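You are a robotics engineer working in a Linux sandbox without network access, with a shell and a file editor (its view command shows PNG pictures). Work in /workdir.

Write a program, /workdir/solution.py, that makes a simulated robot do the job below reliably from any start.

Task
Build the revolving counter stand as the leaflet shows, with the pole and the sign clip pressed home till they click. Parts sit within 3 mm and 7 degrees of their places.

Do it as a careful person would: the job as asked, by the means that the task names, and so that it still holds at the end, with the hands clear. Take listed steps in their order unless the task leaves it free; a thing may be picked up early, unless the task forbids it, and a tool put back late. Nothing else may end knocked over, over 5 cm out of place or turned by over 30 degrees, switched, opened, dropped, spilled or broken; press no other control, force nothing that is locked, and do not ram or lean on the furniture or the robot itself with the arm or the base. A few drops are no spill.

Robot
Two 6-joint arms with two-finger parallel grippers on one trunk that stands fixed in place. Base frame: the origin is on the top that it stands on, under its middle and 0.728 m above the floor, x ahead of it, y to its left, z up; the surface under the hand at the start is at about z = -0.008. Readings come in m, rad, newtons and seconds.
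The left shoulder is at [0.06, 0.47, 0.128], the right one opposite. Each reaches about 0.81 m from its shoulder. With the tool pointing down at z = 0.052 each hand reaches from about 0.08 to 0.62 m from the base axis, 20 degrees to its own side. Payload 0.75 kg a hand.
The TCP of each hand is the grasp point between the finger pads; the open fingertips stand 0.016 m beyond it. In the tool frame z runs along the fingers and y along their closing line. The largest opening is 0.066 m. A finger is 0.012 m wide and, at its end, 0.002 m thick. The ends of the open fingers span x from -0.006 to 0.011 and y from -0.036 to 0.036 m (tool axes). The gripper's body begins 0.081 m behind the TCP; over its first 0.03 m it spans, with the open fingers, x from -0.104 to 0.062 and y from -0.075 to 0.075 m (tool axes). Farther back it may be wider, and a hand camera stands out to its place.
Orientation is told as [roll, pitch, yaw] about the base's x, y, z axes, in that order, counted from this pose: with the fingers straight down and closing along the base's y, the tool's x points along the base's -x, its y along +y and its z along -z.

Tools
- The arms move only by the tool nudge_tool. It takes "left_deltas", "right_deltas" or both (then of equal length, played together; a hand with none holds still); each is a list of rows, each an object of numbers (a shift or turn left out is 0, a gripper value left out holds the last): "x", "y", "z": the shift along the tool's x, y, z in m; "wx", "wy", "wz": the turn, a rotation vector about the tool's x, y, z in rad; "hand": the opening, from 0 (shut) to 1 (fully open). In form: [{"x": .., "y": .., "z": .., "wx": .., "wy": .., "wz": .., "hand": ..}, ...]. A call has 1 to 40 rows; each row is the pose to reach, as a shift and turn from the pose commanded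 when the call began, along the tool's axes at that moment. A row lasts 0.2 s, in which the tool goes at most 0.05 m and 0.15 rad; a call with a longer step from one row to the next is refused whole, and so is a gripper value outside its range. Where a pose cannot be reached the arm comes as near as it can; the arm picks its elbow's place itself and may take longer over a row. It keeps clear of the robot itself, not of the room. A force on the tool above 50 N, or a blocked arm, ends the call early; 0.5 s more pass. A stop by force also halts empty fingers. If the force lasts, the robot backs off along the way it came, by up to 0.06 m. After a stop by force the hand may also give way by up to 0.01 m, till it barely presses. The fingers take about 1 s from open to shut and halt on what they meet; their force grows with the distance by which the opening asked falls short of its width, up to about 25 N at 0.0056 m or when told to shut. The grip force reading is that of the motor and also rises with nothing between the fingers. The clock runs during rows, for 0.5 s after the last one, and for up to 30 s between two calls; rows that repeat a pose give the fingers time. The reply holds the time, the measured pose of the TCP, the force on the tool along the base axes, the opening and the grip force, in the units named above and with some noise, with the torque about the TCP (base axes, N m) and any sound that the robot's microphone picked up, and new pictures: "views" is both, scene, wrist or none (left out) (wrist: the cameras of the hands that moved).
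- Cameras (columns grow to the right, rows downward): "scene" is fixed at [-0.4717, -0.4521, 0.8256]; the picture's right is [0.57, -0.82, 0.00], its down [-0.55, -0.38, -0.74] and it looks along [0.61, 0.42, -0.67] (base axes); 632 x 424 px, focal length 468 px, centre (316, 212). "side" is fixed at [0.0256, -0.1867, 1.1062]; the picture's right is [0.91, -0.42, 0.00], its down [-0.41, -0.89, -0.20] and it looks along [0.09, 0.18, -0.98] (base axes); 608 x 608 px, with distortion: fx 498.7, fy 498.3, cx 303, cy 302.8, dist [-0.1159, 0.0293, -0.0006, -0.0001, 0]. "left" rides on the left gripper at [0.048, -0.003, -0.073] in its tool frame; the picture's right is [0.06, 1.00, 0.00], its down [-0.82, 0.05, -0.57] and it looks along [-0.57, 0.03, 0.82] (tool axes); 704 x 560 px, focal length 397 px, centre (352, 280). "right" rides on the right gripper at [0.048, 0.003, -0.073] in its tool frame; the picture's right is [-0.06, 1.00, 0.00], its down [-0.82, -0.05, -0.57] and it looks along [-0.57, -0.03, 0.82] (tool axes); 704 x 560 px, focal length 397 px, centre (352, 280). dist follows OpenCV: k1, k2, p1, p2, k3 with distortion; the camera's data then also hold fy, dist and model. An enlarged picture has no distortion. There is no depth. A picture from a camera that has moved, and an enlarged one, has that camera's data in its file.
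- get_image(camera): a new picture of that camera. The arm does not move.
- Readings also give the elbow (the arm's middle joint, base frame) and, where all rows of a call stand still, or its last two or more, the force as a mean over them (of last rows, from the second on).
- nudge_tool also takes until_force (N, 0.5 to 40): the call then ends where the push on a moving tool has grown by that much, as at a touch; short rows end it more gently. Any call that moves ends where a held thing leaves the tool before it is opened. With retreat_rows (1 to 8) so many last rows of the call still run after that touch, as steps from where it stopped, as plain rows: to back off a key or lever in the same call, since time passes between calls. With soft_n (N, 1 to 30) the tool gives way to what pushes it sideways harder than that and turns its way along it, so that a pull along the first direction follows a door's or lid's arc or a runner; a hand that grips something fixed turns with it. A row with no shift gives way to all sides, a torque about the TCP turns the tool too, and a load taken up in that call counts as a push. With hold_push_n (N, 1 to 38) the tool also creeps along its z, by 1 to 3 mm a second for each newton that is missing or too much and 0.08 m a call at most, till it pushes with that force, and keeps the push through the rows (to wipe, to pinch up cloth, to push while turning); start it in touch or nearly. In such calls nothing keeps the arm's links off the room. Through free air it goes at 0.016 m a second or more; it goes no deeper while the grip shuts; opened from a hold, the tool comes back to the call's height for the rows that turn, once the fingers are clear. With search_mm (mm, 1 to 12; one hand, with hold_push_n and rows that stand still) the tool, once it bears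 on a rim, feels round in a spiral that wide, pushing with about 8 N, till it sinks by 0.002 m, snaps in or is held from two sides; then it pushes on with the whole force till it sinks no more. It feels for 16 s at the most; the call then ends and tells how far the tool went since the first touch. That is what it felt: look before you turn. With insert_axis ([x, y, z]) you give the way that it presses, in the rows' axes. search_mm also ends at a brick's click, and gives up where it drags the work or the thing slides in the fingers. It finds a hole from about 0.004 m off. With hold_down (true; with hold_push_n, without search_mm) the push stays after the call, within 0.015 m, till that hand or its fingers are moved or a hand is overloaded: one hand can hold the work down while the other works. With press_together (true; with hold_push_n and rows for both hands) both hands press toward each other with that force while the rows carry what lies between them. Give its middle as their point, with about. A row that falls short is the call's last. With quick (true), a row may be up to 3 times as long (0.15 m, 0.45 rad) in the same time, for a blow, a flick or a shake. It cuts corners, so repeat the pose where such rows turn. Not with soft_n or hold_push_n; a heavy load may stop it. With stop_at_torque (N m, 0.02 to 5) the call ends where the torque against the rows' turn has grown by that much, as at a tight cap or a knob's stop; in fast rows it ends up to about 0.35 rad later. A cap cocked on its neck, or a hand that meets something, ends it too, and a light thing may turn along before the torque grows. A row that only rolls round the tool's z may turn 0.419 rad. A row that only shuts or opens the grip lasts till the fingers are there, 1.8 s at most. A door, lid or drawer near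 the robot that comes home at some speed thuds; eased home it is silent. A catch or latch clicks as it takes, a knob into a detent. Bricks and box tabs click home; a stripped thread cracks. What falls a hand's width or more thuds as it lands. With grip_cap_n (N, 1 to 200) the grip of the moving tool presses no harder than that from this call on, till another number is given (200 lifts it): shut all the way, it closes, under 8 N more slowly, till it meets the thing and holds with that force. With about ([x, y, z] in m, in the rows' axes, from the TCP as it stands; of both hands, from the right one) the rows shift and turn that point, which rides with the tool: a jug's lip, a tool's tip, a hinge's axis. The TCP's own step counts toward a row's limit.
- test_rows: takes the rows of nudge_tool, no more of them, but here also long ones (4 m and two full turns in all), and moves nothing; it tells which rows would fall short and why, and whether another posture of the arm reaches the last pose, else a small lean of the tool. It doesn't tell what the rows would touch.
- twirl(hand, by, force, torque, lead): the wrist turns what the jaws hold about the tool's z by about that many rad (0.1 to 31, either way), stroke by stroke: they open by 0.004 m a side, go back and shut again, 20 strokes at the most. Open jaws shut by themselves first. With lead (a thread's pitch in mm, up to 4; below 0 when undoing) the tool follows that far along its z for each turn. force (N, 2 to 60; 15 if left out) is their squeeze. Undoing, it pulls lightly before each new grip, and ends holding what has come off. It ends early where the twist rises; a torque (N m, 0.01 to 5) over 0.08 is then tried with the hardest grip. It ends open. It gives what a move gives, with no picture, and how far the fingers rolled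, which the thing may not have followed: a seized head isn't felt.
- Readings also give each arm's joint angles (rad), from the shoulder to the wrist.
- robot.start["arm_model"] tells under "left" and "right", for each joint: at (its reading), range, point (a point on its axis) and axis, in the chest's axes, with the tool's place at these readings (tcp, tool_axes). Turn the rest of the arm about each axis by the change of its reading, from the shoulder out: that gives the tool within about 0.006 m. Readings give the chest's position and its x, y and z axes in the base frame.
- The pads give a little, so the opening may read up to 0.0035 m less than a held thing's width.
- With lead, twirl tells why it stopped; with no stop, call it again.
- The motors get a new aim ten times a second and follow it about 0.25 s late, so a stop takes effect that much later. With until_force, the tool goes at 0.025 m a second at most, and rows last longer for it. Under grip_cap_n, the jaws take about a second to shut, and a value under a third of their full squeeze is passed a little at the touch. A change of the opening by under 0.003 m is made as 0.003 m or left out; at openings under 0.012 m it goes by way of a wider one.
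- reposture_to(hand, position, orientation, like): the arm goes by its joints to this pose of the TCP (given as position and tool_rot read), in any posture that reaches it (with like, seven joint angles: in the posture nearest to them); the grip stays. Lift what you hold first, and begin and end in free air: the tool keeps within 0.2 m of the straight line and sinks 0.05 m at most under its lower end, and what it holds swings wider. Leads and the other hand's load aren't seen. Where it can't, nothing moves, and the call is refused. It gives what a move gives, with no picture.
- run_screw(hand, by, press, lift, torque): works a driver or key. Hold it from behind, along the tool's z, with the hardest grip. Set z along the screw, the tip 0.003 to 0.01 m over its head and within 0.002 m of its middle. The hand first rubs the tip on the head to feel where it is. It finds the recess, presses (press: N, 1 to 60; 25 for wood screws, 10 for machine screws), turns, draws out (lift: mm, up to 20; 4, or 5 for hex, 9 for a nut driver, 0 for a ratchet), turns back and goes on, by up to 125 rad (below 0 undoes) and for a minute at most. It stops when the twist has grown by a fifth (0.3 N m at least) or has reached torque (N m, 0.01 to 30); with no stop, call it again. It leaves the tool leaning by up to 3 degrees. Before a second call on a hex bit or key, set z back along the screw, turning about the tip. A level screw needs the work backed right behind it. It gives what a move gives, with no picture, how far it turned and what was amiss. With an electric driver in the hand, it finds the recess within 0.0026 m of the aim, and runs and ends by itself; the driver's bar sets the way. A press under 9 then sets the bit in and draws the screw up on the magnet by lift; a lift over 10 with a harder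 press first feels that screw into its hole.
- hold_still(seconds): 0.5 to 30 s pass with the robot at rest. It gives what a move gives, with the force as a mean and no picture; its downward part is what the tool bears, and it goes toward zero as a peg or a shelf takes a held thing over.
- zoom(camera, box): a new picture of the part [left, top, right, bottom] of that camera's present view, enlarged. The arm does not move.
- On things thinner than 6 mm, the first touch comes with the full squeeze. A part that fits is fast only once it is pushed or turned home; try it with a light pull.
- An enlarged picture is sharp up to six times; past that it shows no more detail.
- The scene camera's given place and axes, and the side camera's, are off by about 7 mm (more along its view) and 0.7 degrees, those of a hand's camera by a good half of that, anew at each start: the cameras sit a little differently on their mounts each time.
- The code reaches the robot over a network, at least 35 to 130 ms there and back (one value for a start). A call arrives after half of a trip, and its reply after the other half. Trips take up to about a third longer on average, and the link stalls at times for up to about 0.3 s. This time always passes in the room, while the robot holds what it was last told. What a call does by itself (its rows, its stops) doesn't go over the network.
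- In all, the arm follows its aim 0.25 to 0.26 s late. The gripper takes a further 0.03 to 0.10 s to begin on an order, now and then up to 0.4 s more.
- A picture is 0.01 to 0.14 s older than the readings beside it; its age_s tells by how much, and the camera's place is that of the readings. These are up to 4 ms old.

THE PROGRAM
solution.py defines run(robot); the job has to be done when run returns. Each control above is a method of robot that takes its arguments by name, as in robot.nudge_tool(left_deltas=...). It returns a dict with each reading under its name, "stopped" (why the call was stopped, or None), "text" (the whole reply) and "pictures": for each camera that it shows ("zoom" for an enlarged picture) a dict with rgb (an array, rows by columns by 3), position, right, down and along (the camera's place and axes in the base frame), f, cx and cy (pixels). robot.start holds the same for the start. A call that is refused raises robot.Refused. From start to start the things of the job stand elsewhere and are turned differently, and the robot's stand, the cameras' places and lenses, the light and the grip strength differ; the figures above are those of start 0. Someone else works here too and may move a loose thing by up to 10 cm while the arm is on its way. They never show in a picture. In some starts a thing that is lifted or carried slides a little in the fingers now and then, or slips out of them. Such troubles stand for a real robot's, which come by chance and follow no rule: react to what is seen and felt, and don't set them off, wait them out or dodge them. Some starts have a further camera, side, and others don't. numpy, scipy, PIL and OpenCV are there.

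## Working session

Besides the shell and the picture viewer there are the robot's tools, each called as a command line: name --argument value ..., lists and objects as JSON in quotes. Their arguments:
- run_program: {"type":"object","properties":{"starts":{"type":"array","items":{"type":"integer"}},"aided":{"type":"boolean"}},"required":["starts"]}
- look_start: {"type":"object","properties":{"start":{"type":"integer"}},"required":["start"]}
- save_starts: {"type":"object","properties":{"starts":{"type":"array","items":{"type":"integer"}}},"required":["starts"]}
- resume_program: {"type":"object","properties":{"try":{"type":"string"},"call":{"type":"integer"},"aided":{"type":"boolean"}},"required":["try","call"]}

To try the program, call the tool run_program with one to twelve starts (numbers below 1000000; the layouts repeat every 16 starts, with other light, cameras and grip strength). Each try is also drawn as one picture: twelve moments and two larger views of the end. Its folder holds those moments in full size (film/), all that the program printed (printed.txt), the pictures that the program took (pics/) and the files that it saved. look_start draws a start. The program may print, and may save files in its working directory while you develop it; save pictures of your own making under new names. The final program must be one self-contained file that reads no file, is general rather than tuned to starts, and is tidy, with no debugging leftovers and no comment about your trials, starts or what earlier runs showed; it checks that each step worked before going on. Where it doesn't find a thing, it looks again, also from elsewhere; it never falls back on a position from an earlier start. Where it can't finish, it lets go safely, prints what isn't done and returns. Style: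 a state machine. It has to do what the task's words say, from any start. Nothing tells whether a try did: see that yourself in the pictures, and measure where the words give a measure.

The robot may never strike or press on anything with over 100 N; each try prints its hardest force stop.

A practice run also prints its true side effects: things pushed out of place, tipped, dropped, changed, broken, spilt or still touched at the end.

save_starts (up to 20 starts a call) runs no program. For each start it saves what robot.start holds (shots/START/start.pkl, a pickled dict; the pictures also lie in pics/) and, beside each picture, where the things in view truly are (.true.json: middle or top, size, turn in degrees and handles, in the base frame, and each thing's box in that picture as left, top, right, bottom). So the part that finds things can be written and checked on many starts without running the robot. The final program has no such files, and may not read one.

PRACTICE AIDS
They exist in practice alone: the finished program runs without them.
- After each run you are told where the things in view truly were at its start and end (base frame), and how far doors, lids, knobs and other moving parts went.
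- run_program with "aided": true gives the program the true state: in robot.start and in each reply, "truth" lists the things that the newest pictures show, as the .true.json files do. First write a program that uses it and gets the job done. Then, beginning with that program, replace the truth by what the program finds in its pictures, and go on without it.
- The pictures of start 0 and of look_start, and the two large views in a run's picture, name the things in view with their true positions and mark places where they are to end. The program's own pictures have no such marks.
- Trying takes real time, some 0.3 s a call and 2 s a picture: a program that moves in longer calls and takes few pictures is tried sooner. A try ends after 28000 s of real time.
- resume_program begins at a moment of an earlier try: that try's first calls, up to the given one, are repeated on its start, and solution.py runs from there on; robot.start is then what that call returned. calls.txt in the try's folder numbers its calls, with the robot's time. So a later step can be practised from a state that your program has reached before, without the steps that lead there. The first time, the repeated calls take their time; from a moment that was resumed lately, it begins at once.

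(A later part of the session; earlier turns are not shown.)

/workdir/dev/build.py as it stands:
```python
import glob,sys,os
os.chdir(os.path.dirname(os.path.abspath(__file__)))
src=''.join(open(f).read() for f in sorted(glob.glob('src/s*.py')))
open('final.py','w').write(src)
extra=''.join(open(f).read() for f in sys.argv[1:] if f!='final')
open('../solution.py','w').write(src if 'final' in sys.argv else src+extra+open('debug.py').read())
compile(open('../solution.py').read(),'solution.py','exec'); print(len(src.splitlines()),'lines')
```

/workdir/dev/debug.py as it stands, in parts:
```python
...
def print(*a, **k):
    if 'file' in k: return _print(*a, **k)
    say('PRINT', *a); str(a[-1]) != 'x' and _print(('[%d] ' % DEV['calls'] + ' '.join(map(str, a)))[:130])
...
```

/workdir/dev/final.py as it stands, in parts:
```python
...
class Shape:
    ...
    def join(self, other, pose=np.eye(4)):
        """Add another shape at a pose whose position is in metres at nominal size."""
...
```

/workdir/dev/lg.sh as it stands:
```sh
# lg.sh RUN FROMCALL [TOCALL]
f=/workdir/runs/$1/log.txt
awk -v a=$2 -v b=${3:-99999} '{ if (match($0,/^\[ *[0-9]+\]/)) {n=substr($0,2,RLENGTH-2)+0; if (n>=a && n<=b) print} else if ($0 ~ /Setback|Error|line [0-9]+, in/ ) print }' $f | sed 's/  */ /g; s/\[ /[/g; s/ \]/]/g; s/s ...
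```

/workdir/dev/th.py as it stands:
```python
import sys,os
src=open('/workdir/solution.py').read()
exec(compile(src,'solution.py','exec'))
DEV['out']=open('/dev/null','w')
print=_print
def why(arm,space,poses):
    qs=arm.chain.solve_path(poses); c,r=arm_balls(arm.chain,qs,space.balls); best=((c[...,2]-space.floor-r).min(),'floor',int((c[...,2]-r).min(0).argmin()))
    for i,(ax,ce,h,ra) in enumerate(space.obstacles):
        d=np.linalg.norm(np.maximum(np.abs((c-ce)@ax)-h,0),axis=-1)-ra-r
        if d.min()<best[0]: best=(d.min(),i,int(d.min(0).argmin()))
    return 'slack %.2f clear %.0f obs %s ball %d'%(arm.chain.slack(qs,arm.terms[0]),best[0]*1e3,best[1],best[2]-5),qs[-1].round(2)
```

```bash
cd /workdir/dev && python3 build.py && cat debug.py
```

```text
2231 lines


# ================================================================ DEV LAYER
import pickle, time, traceback, sys
np.set_printoptions(precision=4, suppress=True, linewidth=220)
import os
DEV = dict(files={}, verbose=os.environ.get('V'), fits=[], seen=[], n=0, log=[], truth=None, out=None, calls=0, scene=None, sights=[], moves=[], t0=time.time())
def say(*a):
    if DEV['out'] is None: DEV['out'] = open('log.txt', 'w')
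    print('[%3d]' % DEV['calls'], *a, file=DEV['out'], flush=True)
def mm(v): return np.round(np.asarray(v) * 1e3, 1)
def dg(v): return np.round(np.degrees(v), 1)
class Spy:
    def __init__(self, robot): self.robot, self.start, self.Refused = robot, robot.start, robot.Refused
    def __getattr__(self, name):
        def call(**kw):
            r = getattr(self.robot, name)(**kw); DEV['calls'] += 1
            if r.get('truth'):
                DEV['truth'] = r['truth']; names = {e['name'] for e in r['truth']}
                DEV['seen'] = [e for e in DEV['seen'] if e['name'] not in names or (e['name'] == 'display hook' and min(np.linalg.norm(np.subtract(e['centre'], f['centre'])) for f in r['truth']) > 0.02)] + list(r['truth'])
            keep = dict(r)
            keep['pictures'] = {k: {**p, 'rgb': 'c%03d.png' % DEV['calls']} for k, p in r.get('pictures', {}).items()}
            for k, p in r.get('pictures', {}).items():
                DEV['files'][id(p['rgb'])] = 'c%03d.png' % DEV['calls']
                if not DEV.get('replay'): cv2.imwrite('c%03d.png' % DEV['calls'], p['rgb'][..., ::-1])
            DEV['log'].append((name, kw, keep))
            if r.get('heard'): say('HEARD', r['heard'])
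            if 'out of reach' in r['text']: say('SHORT', [l[:200] for l in r['text'].splitlines() if 'out of reach' in l])
            if r.get('stopped'): say('STOPPED', r['stopped'])
            for line in r['text'].splitlines():
                if not line.startswith(('time', 'left', 'right', 'chest', 'heard', 'stopped', 'stops so')) and name == 'nudge_tool' and line.strip(): say('TEXT', line[:200])
            return r
        return call
def paint(view, shape, pose, scale, screens, im, col):
    t = Trace(view, shape, pose, scale, screens)
    for u in t.pixels: cv2.circle(im, (int(u[0] * 16), int(u[1] * 16)), 16, col, -1, cv2.LINE_AA, 4)
    return t
_locate = locate
def locate(view, shape, guess, scale, cov, screens=()):
    fit = _locate(view, shape, guess, scale, cov, screens); DEV['fit'] = (fit, guess, screens); DEV['view'] = view
    if not hasattr(view, 'png'): view.png = DEV['files'].get(id(view.rgb))
    if not hasattr(view, 'im'):
        DEV['n'] += 1; view.im = view.rgb[..., ::-1].copy(); view.name = 'v%03d.jpg' % DEV['n']
    fit.shape, fit.screens, fit.view = shape, screens, view; DEV['fits'].append(fit)
    return fit
def show(fit):
    view, shape, scale, screens = fit.view, fit.shape, fit.scale, fit.screens
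    t = paint(view, shape, fit.pose, scale, screens, view.im, (0, 255, 255) if fit.share > 0.7 else (255, 255, 0) if fit.share > 0.5 else (255, 0, 255))
    if len(t.pixels): cv2.putText(view.im, '%.2f' % fit.share, tuple(int(v) for v in t.pixels.max(0)), 0, 0.45, (255, 255, 255), 1)
    cv2.imwrite(view.name, view.im, [cv2.IMWRITE_JPEG_QUALITY, 92])
_update = Belief.update
def update(self, node, camera, fit):
    s = self.surprise(node, camera, fit); ref = camera.parent or DEV['scene'].table; before = DEV.get('before', {}).get(camera.name, inv(ref.pose) @ node.pose)
    _update(self, node, camera, fit); after = inv(ref.pose) @ node.pose; e = gap(after, before)
    line = ('  ', fit.view.name[:4], camera.name[0], (node.kind.name if node.kind else 'fingers').ljust(12), 'share %.2f n %3d surprise %.1f' % (fit.share, fit.count, s), 'moved', mm(e[:3]), dg(e[3:]), 'off', versus(node) if node.kind else '')
    if 'trial' in DEV: DEV['trial'].append((fit, line))
    else: show(fit); say(*line)
Belief.update = update
_absorb = Scene.absorb
def absorb(self, cam, view, thing, least):
    m, good = _absorb(self, cam, view, thing, least); fit = DEV['fit'][0]
    if not good and m is not None: DEV['trial'].append((fit, ('  ', view.name[:4], cam.name[0], thing.kind.name, 'REJECTED share %.2f merit %.2f n %d/%d' % (fit.share, m, fit.count, fit.unhidden))))
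    return m, good
Scene.absorb = absorb
_save, _restore = Belief.save, Belief.restore
def save(self):
    r = _save(self)
    if 'trial' in DEV: DEV['trials'].append((r, DEV['trial'])); DEV['trial'] = []
    return r
def restore(self, r): DEV['restored'] = r; _restore(self, r)
Belief.save, Belief.restore = save, restore
_sight = Scene.sight
def sight(self, views, thing, *a, **k):
    DEV.update(fits=[], trial=[], trials=[], before={c.name: inv(c.parent.pose) @ thing.pose for c, _ in views}); ok = _sight(self, views, thing, *a, **k); T = DEV['trials'][1:]; del DEV['trial'], DEV['before']
    sh = [np.mean([f.share for f, _ in t]) if t else 0 for _, t in T]
    i = next(i for i, (r, _) in enumerate(T) if r is DEV['restored']) if ok else int(np.argmax(sh))
    for fit, line in T[i][1]: show(fit); say(*line)
    if (i or not ok) and T[i][1]: say('      ', 'TRIAL' if ok else 'NOT SEEN', thing.kind.name, i, 'of', len(T), np.round(sh[:3], 2), 'max %.2f' % max(sh))
    return ok
Scene.sight = sight
_overlap = Scene.overlap
def overlap(self, view, kind, fit, *a):
    o = _overlap(self, view, kind, fit, *a); DEV.get('verbose') and say('   v%03d' % DEV['n'], 'candidate', kind.name, 'share %.2f overlap %.2f' % (fit.share, o), 'px', view.project(fit.pose[:3, 3]).round()); return o
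Scene.overlap = overlap
_patches = Scene.patches
def patches(self, arm, view, k):
    r = _patches(self, arm, view, k); o = (view.rgb[..., ::-1] * 0.35).astype(np.uint8); o[r[2]] = (0, 90, 0)
    for k, c in ((DARK, (120, 0, 0)), (WOOD, (0, 110, 160)), (WHITE, (255, 255, 255)), (RED, (0, 0, 255)), (YELLOW, (0, 255, 255))): o[(r[3][..., k] > 0.3) & r[0]] = c
    o[~r[1]] //= 2
    if not hasattr(view, 'im'): DEV['n'] += 1; view.im = view.rgb[..., ::-1].copy(); view.name = 'v%03d.jpg' % DEV['n']
    cv2.imwrite('p' + view.name[1:], o); return r
Scene.patches = patches
_settle = Arm.settle
def settle(self, goal, point, tolerance, *a, **k):
    c = DEV['calls']; m0 = self.miss(goal, point); r = _settle(self, goal, point, tolerance, *a, **k); m = self.miss(goal, point)
    say('   settle', DEV['calls'] - c, 'from', mm(m0[:3]), 'to', mm(m[:3]), dg(m[3:])); return r
Arm.settle = settle
_learn = Arm.learn
def learn(self, way, before):
    DEV['moves'].append((self.side, way.copy(), before, self.motors, self.command, self.chain.weight_torque(self.motors), self.lag(self.motors, way))); _learn(self, way, before)
Arm.learn = learn
def freeze(job, path):
    names = {id(v): k for k, v in globals().items() if isinstance(v, Kind) or (isinstance(v, type) and v.__module__ == __name__)}
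    names.update({id(v): 'M:' + k.name for k, v in METHODS.items()})
    class Pk(pickle.Pickler):
        def persistent_id(s, o):
            if isinstance(o, Spy) or o is job.link.start or (isinstance(o, np.ndarray) and o.size > 200000): return 'none'
            return names.get(id(o))
    with open(path, 'wb') as f: Pk(f, 2).dump(job)
def thaw(path):
    class Un(pickle.Unpickler):
        def persistent_load(s, k): return None if k == 'none' else next(v for q, v in METHODS.items() if q.name == k[2:]) if k[:2] == 'M:' else globals()[k]
    return Un(open(path, 'rb')).load()
def traced(name):
    f = getattr(Job, name)
    def g(self, *a, **k):
        DEV['job'] = self; say('==', name, self.part.kind.name if self.part else '')
        if name in ('approach', 'carry', 'recover', 'turn_hub', 'finish'): freeze(self, 'job%03d.pkl' % DEV['calls'])
        return f(self, *a, **k)
    setattr(Job, name, g)
for name in 'choose_hand change_grip set_down turn_hub straighten_hook approach grasp lift carry enter lower centre_card press release check finish recover find put_back give_up'.split():
    if hasattr(Job, name): traced(name)
_nudge = Arm.nudge
def nudge(self, goal, point, tolerance, push=0.0, free=True):
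    m0 = self.miss(goal, point); _nudge(self, goal, point, tolerance, push, free); m = self.miss(goal, point)
    if not free: say('   nudge', push or '', 'to', mm(m[:3]), dg(m[3:]), 'h', mm(DEV['job'].height()), 'F', self.force.round())
Arm.nudge = nudge
_fingers = Arm.fingers
def fingers(self, opening): _fingers(self, opening); say('   fingers', mm(opening), '->', mm(self.opening))
Arm.fingers = fingers
_glide = Arm.glide
def glide(self, goal, *a, **k): _glide(self, goal, *a, **k); m = self.miss(goal, FINGERTIP); say('   glide miss', mm(m[:3]), dg(m[3:]), 'F', self.force)
Arm.glide = glide
_init = Scene.__init__
def init(self, robot): DEV['scene'] = self; _init(self, robot)
Scene.__init__ = init
def report():
    sc = DEV['scene']
    say('scale %.4f +- %.4f table' % (sc.belief.scale, np.sqrt(sc.belief.cov[0, 0])), mm(sc.table.pose[2, 3]))
    for a in sc.arms: say(a.side, 'offsets', dg(a.terms[0]), 'flex', mm(a.terms[1]), 'learned', mm(a.learned[1]), mm(a.learned[2]))
    for t in sc.things: say(t.kind.name.ljust(12), mm(t.pose[:3, 3]), 'yaw', dg(heading(t.pose[:3, 0])), 'tilt', dg(t.pose[:2, 2]), 'off', versus(t))
    for ax, c, h, r in sc.leaflet:
        foot = c - ax @ (h * [1, 0, 1]); e = [e for e in DEV['seen'] if e['name'] == 'leaflet']
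        if e:
            e = e[0]; n = flat(e['yaw'] * DEG + np.pi / 2); t = e['centre'] - n * e['size'][1] / 2
            say('leaflet off', mm([(foot - t) @ n, (foot - t) @ np.cross(EZ, n)]), 'dyaw', dg(heading(ax[:, 0]) - heading(n)), 'dwidth', mm(2 * h[1] - 0.02 - e['size'][0]))
NAMES = {'foot': ('cast stand foot', 25, 0), 'bearing ring': ('bearing ring', 6, 0), 'hub': ('hook hub', 13, 0), 'hook': ('display hook', 1.6, 42.3), 'sign card': ('sign card', 32.9, 0),
         'pole': ('stand pole', 125, 0), 'sign clip': ('sign clip', 18.6, 0), "pole's block": ('stand pole', 130, 0)}
def versus(t):
    name, z, x = NAMES[t.kind.name]; c = apply(t.pose, np.array([x, 0, z]) * MM * t.belief.scale)
    d = [c - e['centre'] for e in DEV['seen'] if e['name'] == name]
    return mm(min(d, key=np.linalg.norm)) if d else None
_print = print
def print(*a, **k):
    if 'file' in k: return _print(*a, **k)
    say('PRINT', *a); str(a[-1]) != 'x' and _print(('[%d] ' % DEV['calls'] + ' '.join(map(str, a)))[:130])
_run = run
def run(robot):
    try: _run(Spy(robot))
    except Exception: say(traceback.format_exc()); print(traceback.format_exc().splitlines()[-1][:150])
    report(); say('real %.0f s, cpu %.0f s' % (time.time() - DEV['t0'], time.process_time()))
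    if not DEV.get('replay'): pickle.dump((robot.start, DEV['log'], DEV['moves']), open('rec.pkl', 'wb'))
```

run_program --starts '[164,169]' --aided true

```text
start 164: the program ran to its end; ended at 504 s after 390 calls; force stops 0; side effects: none; picture: runs/042_start164/film.png
truly, at the start (base frame, m): cast stand foot middle [0.178, 0.032, 0.022], turned -105.0 degrees; bearing ring middle [0.042, 0.231, 0.002], turned -91.0 degrees; hook hub middle [0.141, 0.338, 0.01], turned -32.0 degrees; display hook middle [0.083, -0.161, 0.023], turned 2.0 degrees; display hook middle [0.085, -0.211, 0.023], turned 2.0 degrees; display hook middle [0.087, -0.261, 0.023], turned 2.0 degrees; display hook middle [0.089, -0.311, 0.023], turned 2.0 degrees; sign card middle [0.242, -0.269, 0.036], turned -88.0 degrees; stand pole middle [0.232, 0.241, 0.131], turned -88.0 degrees; sign clip middle [0.167, -0.138, 0.015], turned -101.0 degrees; leaflet middle [0.458, -0.222, 0.122], turned -75.0 degrees
truly, at the end (base frame, m): cast stand foot middle [0.178, 0.032, 0.022], turned -105.0 degrees; bearing ring middle [0.179, 0.032, 0.198], turned 134.0 degrees; hook hub middle [0.178, 0.032, 0.217], turned 74.0 degrees; display hook middle [0.115, 0.05, 0.23], turned 164.0 degrees; display hook middle [0.197, 0.095, 0.23], turned 74.0 degrees; display hook middle [0.242, 0.014, 0.23], turned -16.0 degrees; display hook middle [0.161, -0.032, 0.23], turned -106.0 degrees; sign card middle [0.177, 0.032, 0.316], turned -106.0 degrees; stand pole middle [0.178, 0.032, 0.145], turned -102.0 degrees; sign clip middle [0.178, 0.032, 0.277], turned -106.0 degrees; leaflet middle [0.458, -0.222, 0.122], turned -75.0 degrees
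[299] Setback: the right arm was short of its aim
[303] Setback: the sign clip is not where it was
[311] Setback: the sign clip is not where it was
[319] Setback: the sign clip is not where it was
[390] The stand is built.

start 169: the program ran to its end; ended at 486 s after 390 calls; force stops 0; side effects: none; picture: runs/042_start169/film.png
truly, at the start (base frame, m): cast stand foot middle [0.199, 0.068, 0.026], turned -80.0 degrees; bearing ring middle [0.052, 0.27, 0.005], turned -63.0 degrees; hook hub middle [0.213, 0.401, 0.013], turned -69.0 degrees; display hook middle [0.11, -0.123, 0.026], turned 3.0 degrees; display hook middle [0.113, -0.174, 0.026], turned 3.0 degrees; display hook middle [0.116, -0.225, 0.026], turned 3.0 degrees; display hook middle [0.119, -0.277, 0.026], turned 3.0 degrees; sign card middle [0.27, -0.231, 0.04], turned -87.0 degrees; stand pole middle [0.252, 0.279, 0.138], turned -87.0 degrees; sign clip middle [0.263, -0.095, 0.019], turned -83.0 degrees; leaflet middle [0.479, -0.074, 0.134], turned -74.0 degrees; carton of carded spares middle [0.515, 0.585, 0.046], turned -91.0 degrees
truly, at the end (base frame, m): cast stand foot middle [0.199, 0.068, 0.026], turned -80.0 degrees; bearing ring middle [0.2, 0.068, 0.206], turned -108.0 degrees; hook hub middle [0.2, 0.068, 0.227], turned -20.0 degrees; display hook middle [0.136, 0.091, 0.24], turned 160.0 degrees; display hook middle [0.223, 0.132, 0.24], turned 70.0 degrees; display hook middle [0.264, 0.046, 0.24], turned -20.0 degrees; display hook middle [0.177, 0.005, 0.241], turned -110.0 degrees; sign card middle [0.201, 0.068, 0.328], turned -109.0 degrees; stand pole middle [0.199, 0.068, 0.152], turned -122.0 degrees; sign clip middle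 [0.199, 0.068, 0.288], turned -109.0 degrees
[66] Setback: the bearing ring is not where it was
[390] The stand is built.
```

```bash
cd /workdir/dev && bash lg.sh 042_start164 293 336; grep SHORT ../runs/042_start164/log.txt; grep -n "press" -A12 ../runs/042_start169/log.txt | cut -c1-140
```

```text
[293] fingers 32.5 -> 32.6
[294] glide miss [1.8 -0.1 -2.3] [-0.4 0. -0.2] F [1.2 -0.7 -9.6]
[294] == check hook
[296] v095 l hub 0.89 n 116 sur 0.6 moved [0.2 0.2 -0.2] [-0.1 0. -0.2] off [-7.3 2.8 1.4]
[296] v096 r hub 0.82 n 122 sur 0.8 moved [0.2 -0.1 0.3] [-0.2 0.1 -0.3] off [-7.2 2.6 1.2]
[296] v095 l hook 0.82 n 91 sur 2.1 moved [-0.4 0.2 -0.4] [-1.8 2. 1.2] off [-6.5 3.8 1.6]
[296] v096 r hook 0.83 n 64 sur 2.1 moved [0.1 -0.6 -0.6] [0.3 -2.8 -0.4] off [-6.4 3.3 1.4]
[296] == choose_hand sign clip
[297] == approach sign clip
[298] SHORT ["right hand out of reach, approached as far as the arm can: row 11 (row 11: the arm can't take that pose from this posture; short by 0.01
[299] PRINT Setback: the right arm was short of its aim
[299] == recover sign clip
[299] == choose_hand sign clip
[299] == approach sign clip
[301] v097 r sign clip 0.62 n 175 sur 2.0 moved [3.7 -1.1 -1.1] [-0.9 0.4 -0.9] off [-8.1 2.3 0.7]
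[301] TRIAL sign clip 1 of 3 [0.61 0.62 0.62] max 0.62
[301] == grasp sign clip
[302] glide miss [0.4 0.4 0.3] [0.1 0. 0.2] F [-3.2 -10.3 6.4]
[303] v098 r sign clip REJECTED 0.50 merit 0.48 n 100/100
[303] NOT SEEN sign clip 0 of 3 [0.5 0.49 0.49] max 0.50
[303] PRINT Setback: the sign clip is not where it was
[303] == recover sign clip
[304] fingers 29.6 -> 29.6
[305] glide miss [0.2 3.5 2.8] [0.5 -0.2 0.4] F [9.8 8.1 -4.9]
[305] == find sign clip
[307] v099 r foot 0.80 n 183 sur 1.1 moved [1. 2.4 0.2] [-0. -0. -0.1] off [-8.2 2.8 0.5]
[307] v099 r sign card 0.93 n 149 sur 1.5 moved [1.8 0.8 1.6] [-0.3 0.1 0.1] off [-6.8 2.3 1.3]
[307] v099 r sign clip 0.71 n 210 sur 0.7 moved [-0.3 -1.8 0.] [1.6 -0.1 -6.8] off [-7.2 2.3 0.7]
[307] == choose_hand sign clip
[307] == approach sign clip
[309] v100 r sign clip 0.60 n 176 sur 3.2 moved [4.4 5.2 -0.3] [-1.6 0.5 -1.] off [-11.5 3. 0.5]
[309] TRIAL sign clip 1 of 3 [0.59 0.6 0.61] max 0.61
[309] == grasp sign clip
[310] glide miss [-0.6 0.4 -0.3] [-0. -0.2 0.1] F [-3.2 -11.1 5.3]
[311] v101 r sign clip REJECTED 0.48 merit 0.48 n 101/101
[311] NOT SEEN sign clip 2 of 3 [0.18 0.47 0.48] max 0.48
[311] PRINT Setback: the sign clip is not where it was
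[311] == recover sign clip
[312] fingers 29.6 -> 29.6
[313] glide miss [2.5 1.1 1.] [0.1 -0.1 -0.1] F [6.9 10.4 -4.3]
[313] == find sign clip
[315] v102 r foot 0.80 n 177 sur 0.7 moved [0.1 1.5 -0.2] [-0. -0. -0.1] off [-9.2 3.5 0.3]
[315] v102 r sign card 0.90 n 149 sur 1.2 moved [-0.8 -0.8 0.7] [0.5 -0.2 -0.2] off [-7. 2.5 0.3]
[315] v102 r sign clip 0.75 n 210 sur 1.1 moved [0.1 1.5 0.1] [-1.9 -0. 10.8] off [-8.7 1.4 0.5]
[315] == choose_hand sign clip
[315] == approach sign clip
[317] v103 r sign clip 0.59 n 174 sur 2.9 moved [3.1 4.7 0.6] [-1.5 0.4 -0.9] off [-12.3 3. 0.4]
[317] TRIAL sign clip 1 of 3 [0.59 0.59 0.6] max 0.60
[317] == grasp sign clip
[318] glide miss [2.4 0. 0.5] [0.1 -0.2 -0.] F [-1.4 -10.5 6.6]
[319] v104 r sign clip REJECTED 0.47 merit 0.45 n 144/144
[319] NOT SEEN sign clip 1 of 3 [0.24 0.47 0.47] max 0.47
[319] PRINT Setback: the sign clip is not where it was
[319] == recover sign clip
[320] fingers 29.6 -> 29.6
[321] glide miss [-1.1 1.5 0.6] [0.4 -0.4 0.5] F [10.2 8.8 -3.9]
[321] == find sign clip
[323] v105 r foot 0.79 n 179 sur 0.7 moved [0.8 0.6 0.1] [-0. -0. -0.] off [-10.4 3. 0.1]
[323] v105 r sign card 0.89 n 149 sur 0.8 moved [0.2 -0.4 0.6] [-0.1 -0.1 0.] off [-7.4 2.4 -0.4]
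[323] v105 r sign clip 0.73 n 209 sur 1.2 moved [3.3 0.2 0.9] [-3.2 0. 11.3] off [-9.1 1.6 0.3]
[323] == choose_hand sign clip
[323] == approach sign clip
[325] v106 r sign clip 0.67 n 214 sur 2.4 moved [-2.3 -2.1 0.5] [-0.2 -0.1 -0.3] off [-6.9 2.8 0.2]
[325] == grasp sign clip
[326] glide miss [1. 0.2 -0.8] [0. -0.2 0.3] F [-0.9 3.2 7.5]
[327] v107 r sign clip 0.68 n 182 sur 1.6 moved [0.5 -0. 0.7] [-0. 0.2 0.1] off [-6.7 3. 0.]
[328] glide miss [0.2 -0. -1.1] [-0. 0. 0.5] F [-2.2 -11.7 2.2]
[328] settle 0 from [0.2 -0. -1.1] to [0.2 -0. -1.1] [-0. 0. 0.5]
[329] fingers 0.0 -> 10.3
[329] == lift sign clip
[330] glide miss [-0.8 0.1 1.1] [0.4 0.1 -0.2] F [0.7 -1.7 -11.1]
[331] v108 r sign clip 0.63 n 164 sur 1.2 moved [-0.1 0.1 -0.8] [0.1 -0.2 0.1] off [-5.9 2.8 0.8]
[331] == carry sign clip
[333] v109 r sign clip 0.68 n 163 sur 1.1 moved [0.2 0. 0.] [0. 0.2 0.] off [-6.4 1.9 0.3]
[336] v110 l hub 0.88 n 100 sur 1.0 moved [-0.7 -0.9 -0.1] [0.1 -0.2 0.1] off [-8.6 2.5 0.7]
[336] v110 l pole 0.78 n 60 sur 0.5 moved [-0.4 -0.2 -0.2] [0. -0. -0.] off [-8.2 2.8 -0.1]
[336] v111 r pole 0.70 n 59 sur 1.5 moved [-0.8 -2. -0.7] [0.1 -0.1 -0.] off [-7.7 2.8 0.]
[336] v110 l sign clip 0.94 n 134 sur 1.0 moved [0.4 0.1 0.3] [0.2 -0.2 0.] off [-6.9 2.3 -0.7]
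[336] v111 r sign clip 0.81 n 164 sur 0.7 moved [0.1 -0. -0.] [0.1 0.2 0.] off [-6.9 2.2 -0.7]
[298] SHORT ["right hand out of reach, approached as far as the arm can: row 11 (row 11: the arm can't take that pose from this posture; short by 0.012 m and 0.07 rad)"]
88:[ 56] == press pole
89-[ 57]    nudge 8 to [-0.3  1.2 -2. ] [-0.1  0.2  1.6] h 0.5 F [  4. -10.  17.]
90-[ 58] HEARD snap
91-[ 58]    nudge 14 to [ 0.2  1.4 -0.9] [-0.1  0.1  2. ] h -0.5 F [-1.  0.  8.]
92-[ 58] == release pole
93-[ 60]    fingers 54.9 -> 54.6
94-[ 61]    glide miss [-0.3 -0.5  0.4] [-0.1 -0.  -0.3] F [  4.6 -15.7   5.7]
95-[ 61] == check pole
96-[ 63]    v022 r foot         share 0.76 n 153 surprise 1.3 moved [-1.   0.   0.2] [-0.   0.1  0.1] off [ 5.2  2.6 -1.2]
97-[ 63]    v023 l foot         share 0.80 n 121 surprise 1.2 moved [-0.2  0.3 -0.5] [ 0.1 -0.1  0. ] off [ 5.2  2.7 -1.3]
98-[ 63]    v022 r pole         share 0.66 n  58 surprise 1.6 moved [-0.7  0.  -1.1] [ 0.   0.1 -0. ] off [ 5.5  3.4 -0.6]
99-[ 63]    v023 l pole         share 0.81 n  87 surprise 1.5 moved [-0.   0.  -1.3] [-0.3  0.2  0. ] off [ 4.7  2.3 -0.6]
100-[ 63] == choose_hand bearing ring
--
486:[349] == press sign clip
487-[350] HEARD snap
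488-[350]    nudge 8 to [-0.2  0.4 -1.2] [-0.4  0.1 -0.6] h 0.3 F [-0. -3.  8.]
489-[350] == release sign clip
490-[352]    fingers 29.7 -> 29.6
491-[353]    glide miss [ 0.6  0.6 -0.4] [-0.3  0.1 -0.2] F [ 0.3  0.7 -7.5]
492-[353] == check sign clip
493-[355]    v112 l hub          share 0.91 n  84 surprise 0.3 moved [ 0.1  0.1 -0. ] [0.1 0.  0. ] off [3.9 4.4 1.3]
494-[355]    v112 l sign clip    share 0.93 n 185 surprise 0.7 moved [-0.1 -0.4 -0.1] [-0.   0.  -0.4] off [4.6 4.  1.4]
495-[355]    v113 r sign clip    share 0.87 n 173 surprise 0.7 moved [ 0.4  0.  -0.4] [-0.   0.2  0. ] off [4.5 3.8 1.4]
496-[355] == choose_hand sign card
497-[356] == approach sign card
498-[358]    v114 r sign card    share 0.88 n  74 surprise 3.9 moved [-2.  -1.9 -0. ] [-1.1 -0.8  1. ] off [7.7 3.7 1.2]
```

```bash
cd /workdir/dev && python3 - <<'E'
import cv2,numpy as np
R='/workdir/runs/042_start164/'
ims=[]
for f in ['v097.jpg','v098.jpg','v106.jpg','v107.jpg','c301.png','c303.png','c325.png','c327.png']:
    im=cv2.imread(R+f); ims.append(cv2.resize(im[0:260,250:450],None,fx=2.2,fy=2.2,interpolation=cv2.INTER_CUBIC))
cv2.imwrite('m.png',np.vstack([np.hstack(ims[:4]),np.hstack(ims[4:])]))
im=cv2.imread(R+'c303.png')[...,::-1]
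for p in [(90,350),(100,320),(100,385),(150,315),(180,335),(180,368),(225,338)]: print(p,im[p[0]-1:p[0]+2,p[1]-1:p[1]+2].reshape(-1,3).mean(0))
E
cat ce.py ce.sh
```

```text
(90, 350) [40.11111111 26.44444444 16.33333333]
(100, 320) [37.77777778 21.44444444 11.88888889]
(100, 385) [77.11111111 53.11111111 35.55555556]
(150, 315) [57.44444444 46.77777778 35.55555556]
(180, 335) [50.         28.44444444 16.        ]
(180, 368) [51.55555556 40.         29.66666667]
(225, 338) [132.88888889  88.22222222  66.22222222]
"""ce.py RUNS: replay the sightings of one part (K env, default CARD) with the current vision"""
exec(open('th.py').read())
import glob,re
DEV['replay']=True
os.makedirs('rp/ce',exist_ok=True); os.chdir('rp/ce')
NAME=os.environ.get('K','sign card'); allerr=[]; allsur=[]
part_k=int(os.environ.get('H',-1))
dirs=sorted(sum((glob.glob(f'/workdir/runs/{a}*') for a in sys.argv[1:]),[]))
for d in (dirs if part_k<0 else dirs[part_k::2]):
    try: start,log,_=pickle.load(open(d+'/rec.pkl','rb'))
    except Exception: continue
    L=open(d+'/log.txt').read().splitlines(); ev=[(int(m[1]),m[2]) for l in L if (m:=re.match(r'\[ *(\d+)\] == (\w+) '+NAME,l))]
    try:
        a=[n for n,s in ev if s=='approach'][-1]; lift=[n for n,s in ev if s=='lift' and n>a][0]; chk=[n for n,s in ev if s=='check' and n>a][0]
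    except IndexError: continue
    job=thaw(d+'/job%03d.pkl'%a); sc=DEV['scene']=job.scene; DEV['job']=job; arms={x.side:x for x in sc.arms}
    DEV['out']=open(d[-12:].strip('/')+'.txt','w'); DEV['n']=0; DEV['seen']=[]
    i=a; out=[]
    while i<chk+2:
        n,kw,r=log[i]; i+=1; DEV['calls']=i
        if n not in('zoom','get_image'):
            arms[kw.get('hand') or ('left' if 'left_deltas' in kw else 'right')].read(r)
            if i==lift: job.hold(); job.berth=job.choose_seat(job.arm,job.part.local,job.grip.opening)[1]; job.offset=np.zeros(3)
            if i==chk-1:
                job.part.attach(*job.berth); job.arm.held=None
                for node in job.part.lineage()[1:]: node.loosen(0.5)
            continue
        group=[(kw,r)]
        while i<len(log) and log[i][0] in('zoom','get_image'): group.append(log[i][1:]); i+=1
        views=[]; T={}
        for kw,r in group[:2]:
            p=list(r['pictures'].values())[0]; views.append((arms[kw['camera']].camera,View({**p,'rgb':cv2.imread(d+'/'+p['rgb'])[...,::-1].copy()})))
            for e in r.get('truth') or []: T[e['name']]=e
        DEV['seen']=list(T.values())
        try:
            if i<lift: job.arm.camera.picture=lambda *a:views[0][1]; job.look_at_part(); del job.arm.camera.picture; continue
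            elif len(views)==1: job.sight_part(views); continue
            job.cameras=[c for c,_ in views]
            if os.environ.get('REV'): views=views[::-1]
            job.close_ups=lambda:views; job.mind_part=lambda *a:out.append('MIND')
            job.watch() if i<chk else job.check()
        except Setback as e: out.append('SETBACK '+str(e))
        if len(T):
            x,y=versus(job.part),versus(job.base)
            if x is not None and y is not None:
                ax=job.part.pose[:3,:3]; ax=ax*np.sign(ax[:,0]@job.arm.pose[:3,2])*[1,1,0]+ax*[0,0,1]
                e=(x-y)@ax; out.append(('w' if i<chk else 'C')+str(e.round(1))); allerr.append((i<chk,e))
    DEV['out'].close(); txt=open(DEV['out'].name).read()
    sur=[(m[1],float(m[2]),float(m[3])) for m in re.finditer(r'v\d+ (\w) '+NAME+r' +share ([\d.]+) n +\d+ surprise ([\d.]+)',txt)]
    allsur+=sur
    print(d[-12:],' '.join(out),'|',' '.join('%s%.1f'%(c,s) for c,_,s in sur),'| TRIAL %d REJ %d'%(txt.count('TRIAL '+NAME),txt.count(NAME+' REJECTED')))
for w in (True,False):
    E=np.array([e for k,e in allerr if k==w]); print('watch' if w else 'check','mean',E.mean(0).round(2),'sd',E.std(0).round(2),'max',np.abs(E).max(0).round(1))
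for c in 'lr':
    S=np.array([s[1:] for s in allsur if s[0]==c]); len(S) and print(c,'share %.2f min %.2f surprise rms %.2f'%(S[:,0].mean(),S[:,0].min(),np.sqrt((S[:,1]**2).mean())))
export OMP_NUM_THREADS=1 OPENBLAS_NUM_THREADS=1
H=0 python3 ce.py "$@" > /tmp/ce0.txt 2>&1 & H=1 python3 ce.py "$@" > /tmp/ce1.txt 2>&1; wait
if [ -n "$Q" ]; then grep -h "SETBACK\|MIND\|REJ [1-9]\|Error" /tmp/ce[01].txt; tail -qn4 /tmp/ce0.txt /tmp/ce1.txt; else cat /tmp/ce0.txt /tmp/ce1.txt; fi | sed 's/  */ /g;s/\[ /[/g'
echo trials $(cat /tmp/ce[01].txt | grep -o "TRIAL [0-9]*" | awk '{s+=$2}END{print s}')
```

View /workdir/dev/m.png

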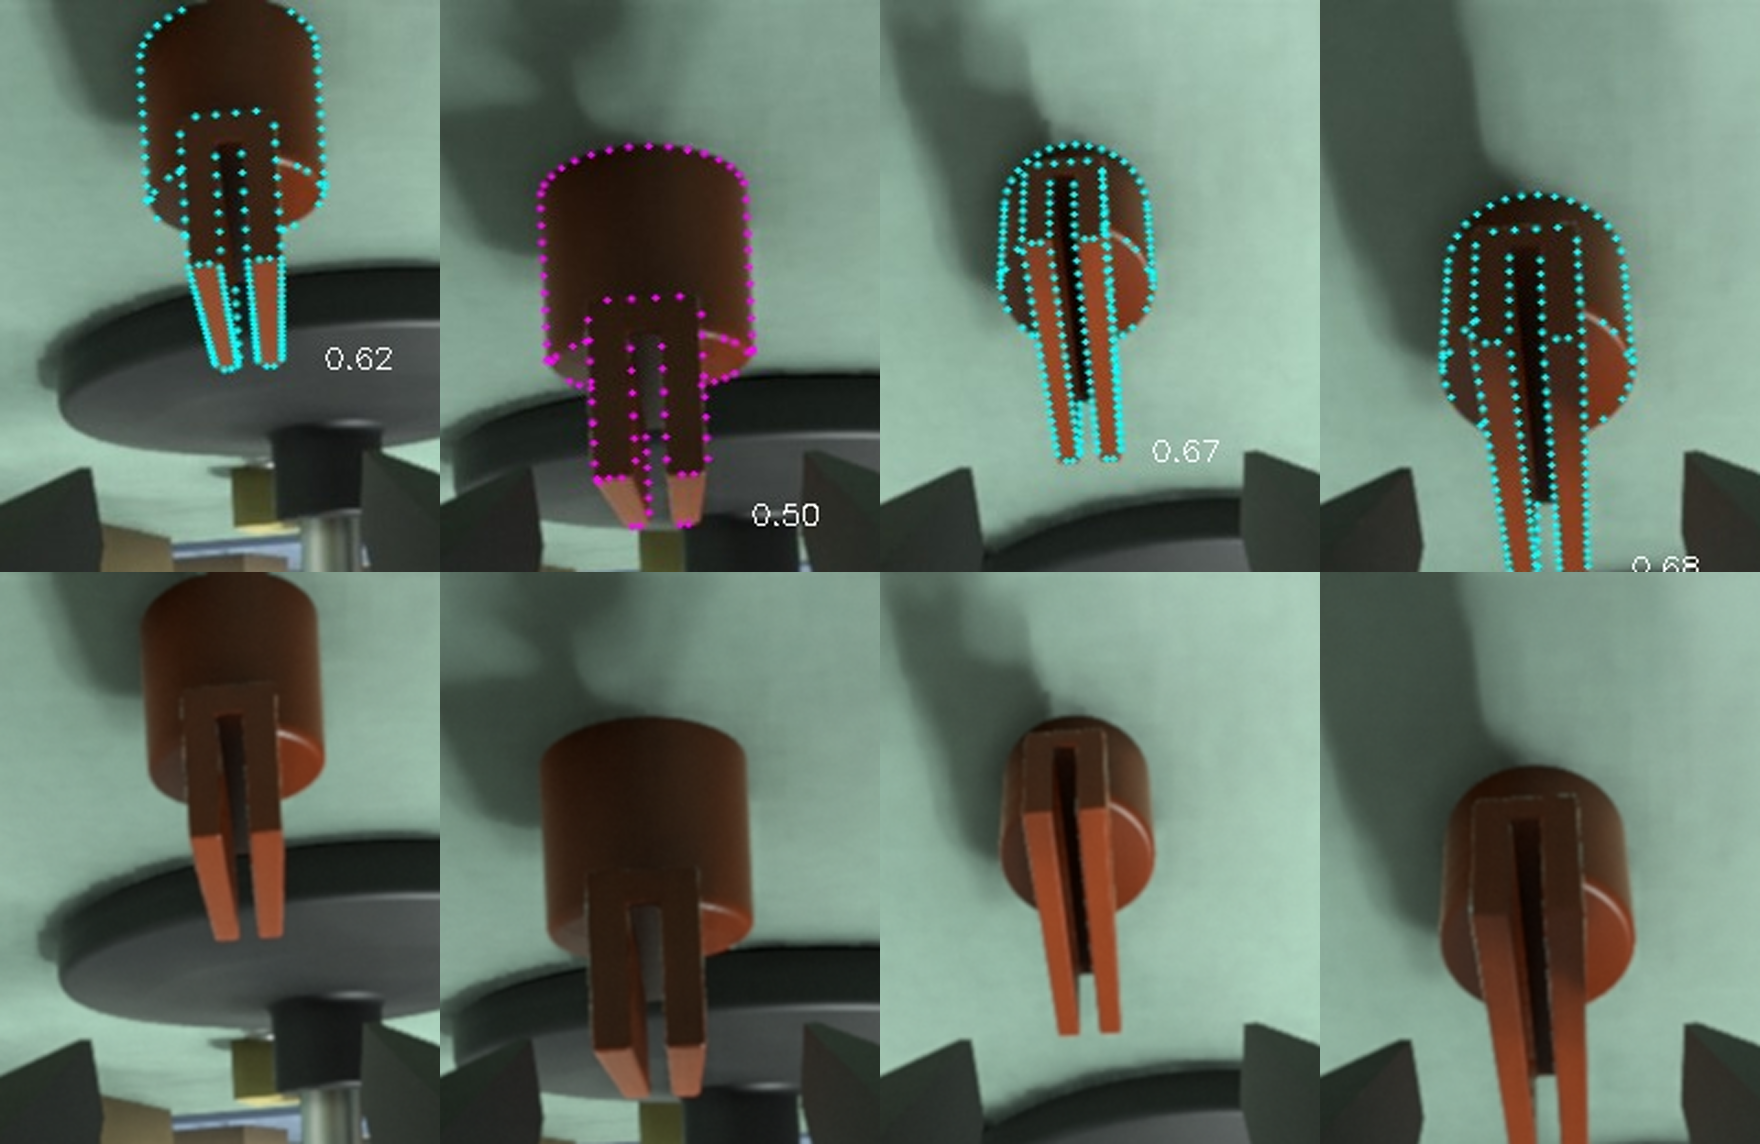

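```bash
cd /workdir/dev && cat > shs.py <<'E'
import glob,re,sys,collections,numpy as np
D=collections.defaultdict(list)
for a in sys.argv[1:]:
  for d in sorted(glob.glob(f'/workdir/runs/{a}*/log.txt')):
    st=''
    for l in open(d):
        m=re.match(r'\[ *(\d+)\] == (\w+) (.*)',l)
        if m: st=m[2]; part=m[3].strip()
        m=re.match(r'\[ *(\d+)\] +v\d+ (\w) (.*?) +(REJECTED )?share ([\d.]+)',l)
        if m and st and st not in('find',) and m[3].strip()!='fingers':
            D[(part,st,m[3].strip(),m[2])].append((float(m[5]),d.split('/')[3][1:].replace('_start',':')+'@'+m[1]))
for k,v in sorted(D.items()):
    s=np.array([x[0] for x in v]); v.sort()
    if k[0]==k[2] and s.min()<0.62: print(k[0],k[1],k[3],len(v),'med %.2f p5 %.2f'%(np.median(s),np.percentile(s,5)),' '.join('%.2f %s'%x for x in v[:4]))
E
python3 shs.py 034 038 039 040 042; du -sh ../runs; df -h /workdir | tail -1
```

```text
bearing ring approach l 57 med 0.91 p5 0.32 0.00 34:121@62 0.01 40:157@72 0.31 42:169@66 0.32 40:156@69
bearing ring carry r 50 med 0.78 p5 0.70 0.61 40:154@76 0.66 40:146@84 0.69 39:144@81 0.71 34:112@80
bearing ring check l 42 med 0.83 p5 0.59 0.56 34:122@98 0.58 34:117@105 0.59 39:144@103 0.61 38:125@99
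bearing ring grasp l 53 med 0.91 p5 0.78 0.02 40:158@68 0.05 34:115@72 0.77 38:129@79 0.78 40:150@70
hook approach r 202 med 0.91 p5 0.86 0.23 34:115@187 0.81 34:115@191 0.85 40:150@255 0.85 40:154@180
hook lower r 196 med 0.77 p5 0.66 0.60 38:130@291 0.60 40:154@241 0.63 40:154@166 0.64 38:130@165
hook turn_hub r 392 med 0.85 p5 0.70 0.28 40:148@221 0.38 40:148@260 0.39 34:122@210 0.58 40:146@214
hub approach l 55 med 0.88 p5 0.59 0.03 34:117@108 0.13 39:144@106 0.21 38:124@102 0.75 34:114@121
hub grasp l 52 med 0.84 p5 0.75 0.01 34:120@115 0.72 34:114@123 0.74 40:148@112 0.75 40:151@103
pole carry l 102 med 0.69 p5 0.60 0.51 40:152@40 0.56 34:115@40 0.59 39:141@39 0.59 40:156@39
pole carry r 51 med 0.72 p5 0.53 0.42 42:169@39 0.52 39:145@41 0.52 40:148@40 0.53 39:137@64
pole check l 50 med 0.81 p5 0.71 0.60 40:151@59 0.69 40:149@64 0.71 38:126@68 0.71 39:141@61
pole check r 50 med 0.65 p5 0.55 0.53 39:136@65 0.54 39:145@82 0.54 40:152@68 0.57 40:157@69
pole enter l 51 med 0.65 p5 0.56 0.51 40:152@43 0.55 39:141@42 0.56 34:115@43 0.57 40:148@43
pole enter r 51 med 0.66 p5 0.52 0.47 40:152@43 0.48 39:136@42 0.51 39:139@43 0.52 34:120@42
pole grasp l 50 med 0.79 p5 0.59 0.58 40:146@30 0.59 34:115@30 0.59 38:126@30 0.60 40:151@30
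sign card carry l 49 med 0.78 p5 0.66 0.60 40:148@352 0.64 40:150@331 0.66 40:151@332 0.67 40:152@357
sign card check l 49 med 0.73 p5 0.58 0.54 40:151@349 0.58 34:115@363 0.58 34:117@358 0.59 39:141@356
sign card enter l 52 med 0.75 p5 0.64 0.54 38:134@339 0.57 40:151@335 0.64 34:117@347 0.64 38:134@351
sign clip approach r 53 med 0.85 p5 0.65 0.59 42:164@317 0.60 42:164@309 0.62 42:164@301 0.67 42:164@325
sign clip grasp r 53 med 0.85 p5 0.61 0.47 42:164@319 0.48 42:164@311 0.50 42:164@303 0.68 42:164@327
20G	../runs
/dev/vda        252G   22G   60G  27% /
```

```bash
cd /workdir/dev && bash lg.sh 040_start152 34 43; bash lg.sh 042_start169 39 42; python3 - <<'E'
import cv2,numpy as np
R='/workdir/runs/040_start152/'
import re
L=[l for l in open(R+'log.txt') if l.startswith('[ 43]')]
vs=sorted(set(re.findall(r'v\d+',''.join(L))))
ims=[cv2.imread(R+v+'.jpg') for v in vs]+[cv2.imread(R+'c042.png'),cv2.imread(R+'c043.png')]
ims=[cv2.resize(i,(640,510)) for i in ims]
cv2.imwrite('m.png',np.vstack([np.hstack(ims[:2]),np.hstack(ims[2:])]))
E
```

```text
[34] glide miss [0.3 -0.7 2.1] [-0.2 -0. 0.1] F [0. -1. -10.3]
[35] v015 l pole 0.72 n 138 sur 0.6 moved [-0.2 -0.6 0.4] [0.2 -0. -0.] off [-6.2 -1.5 -2.3]
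[35] == carry pole
[37] v016 l pole 0.63 n 138 sur 0.5 moved [-0.1 -0.1 0.] [0. -0. -0.] off [-6.4 -1.4 -4.5]
[40] v017 r foot 0.58 n 217 sur 1.7 moved [-1.4 -1.2 -1.3] [0. -0.3 0.3] off [-7. -1. -6.6]
[40] v018 l foot 0.81 n 109 sur 1.7 moved [0.2 0.7 -4.3] [0.1 -0.2 -0.1] off [-6.6 -1.1 -5.7]
[40] v017 r pole 0.61 n 80 sur 1.5 moved [-0.1 1. 0.5] [0.1 -0.1 -0.2] off [-6.7 -4.2 -8.2]
[40] v018 l pole 0.51 n 106 sur 1.2 moved [-0.1 0.1 -0.] [-0. -0.1 0.] off [-6.8 -4.4 -8.]
[41] glide miss [-1.9 0.8 0.6] [-0.4 0.2 -0.3] F [6.1 -24.2 11.]
[41] == enter pole
[43] v019 r foot 0.57 n 213 sur 3.1 moved [-0.1 -1. -0.2] [-0. -0.1 0.] off [-5.7 -2.8 -5.6]
[43] v020 l foot 0.76 n 117 sur 1.8 moved [0.4 0.1 -0.2] [0.1 0.1 -0.] off [-5.7 -2.4 -4.8]
[43] v019 r pole REJECTED 0.47 merit 0.47 n 86/198
[43] v020 l pole 0.51 n 107 sur 0.6 moved [-0.4 0.1 -0.] [-0. -0.1 0.] off [-6.6 -5.4 -7.8]
[39] v017 r foot 0.67 n 207 sur 2.1 moved [0. -1.3 -2.6] [-0. -0.3 -0.3] off [4.4 2.6 -3.1]
[39] v018 l foot 0.84 n 101 sur 2.1 moved [1.1 1.3 -2.7] [0.1 0. -0.1] off [4.6 2.9 -2.1]
[39] v017 r pole REJECTED 0.42 merit 0.42 n 82/197
[39] v018 l pole 0.70 n 106 sur 0.6 moved [-0.1 0.1 0.2] [-0. -0. 0.] off [4.1 0.5 -3.1]
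[40] glide miss [-0.4 0.8 1.8] [-0.3 -0.1 -0.] F [6.5 -18.8 7.5]
[40] == enter pole
[42] v019 r foot 0.67 n 184 sur 1.4 moved [0.6 -0.2 -0.6] [-0. -0.1 -0.2] off [4.4 2.3 -1.6]
[42] v020 l foot 0.86 n 102 sur 1.0 moved [-0.1 -0.4 -0.5] [0.1 -0. -0.] off [4.5 2.3 -1.4]
[42] v019 r pole 0.63 n 89 sur 1.7 moved [-0.4 0.1 -0.5] [0.3 0.1 -0.3] off [3.5 0. -2.2]
[42] v020 l pole 0.64 n 107 sur 0.8 moved [-0.1 0.1 0.] [-0. -0.1 -0.] off [3.6 0.1 -2.3]
```

View /workdir/dev/m.png

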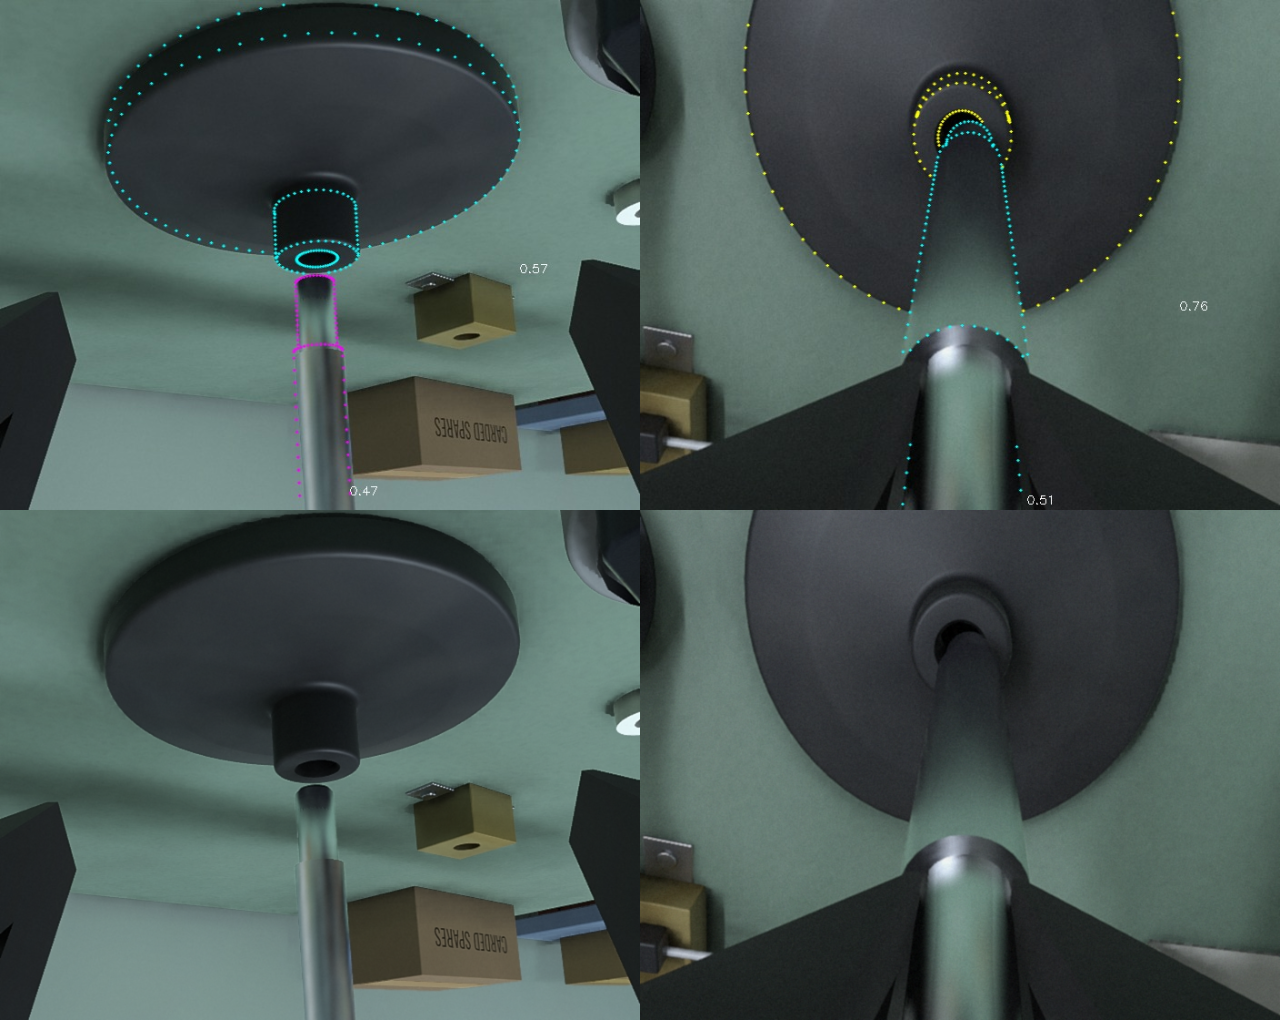

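```bash
cd /workdir/dev && P=../runs/041_start169/pics; ls $P | grep png | tail -32 | tr '\n' ' '; ls ../runs/041_start169/film
```

```text
336_right.png 340_right.png 342_right.png 360_right.png 362_right.png 366_right.png 368_right.png 370_zoom.png 371_zoom.png 373_zoom.png 374_zoom.png 385_right.png 396_right.png 402_right.png 404_zoom.png 405_zoom.png 407_zoom.png 408_zoom.png 418_right.png 423_zoom.png 424_zoom.png 428_right.png 430_right.png 434_right.png 436_right.png 438_zoom.png 439_zoom.png 441_zoom.png 442_zoom.png 450_right.png 454_zoom.png 455_zoom.png 00_0s.png
01_27s.png
02_58s.png
03_85s.png
04_111s.png
05_141s.png
06_176s.png
07_218s.png
08_271s.png
09_336s.png
10_414s.png
11_502s.png
```

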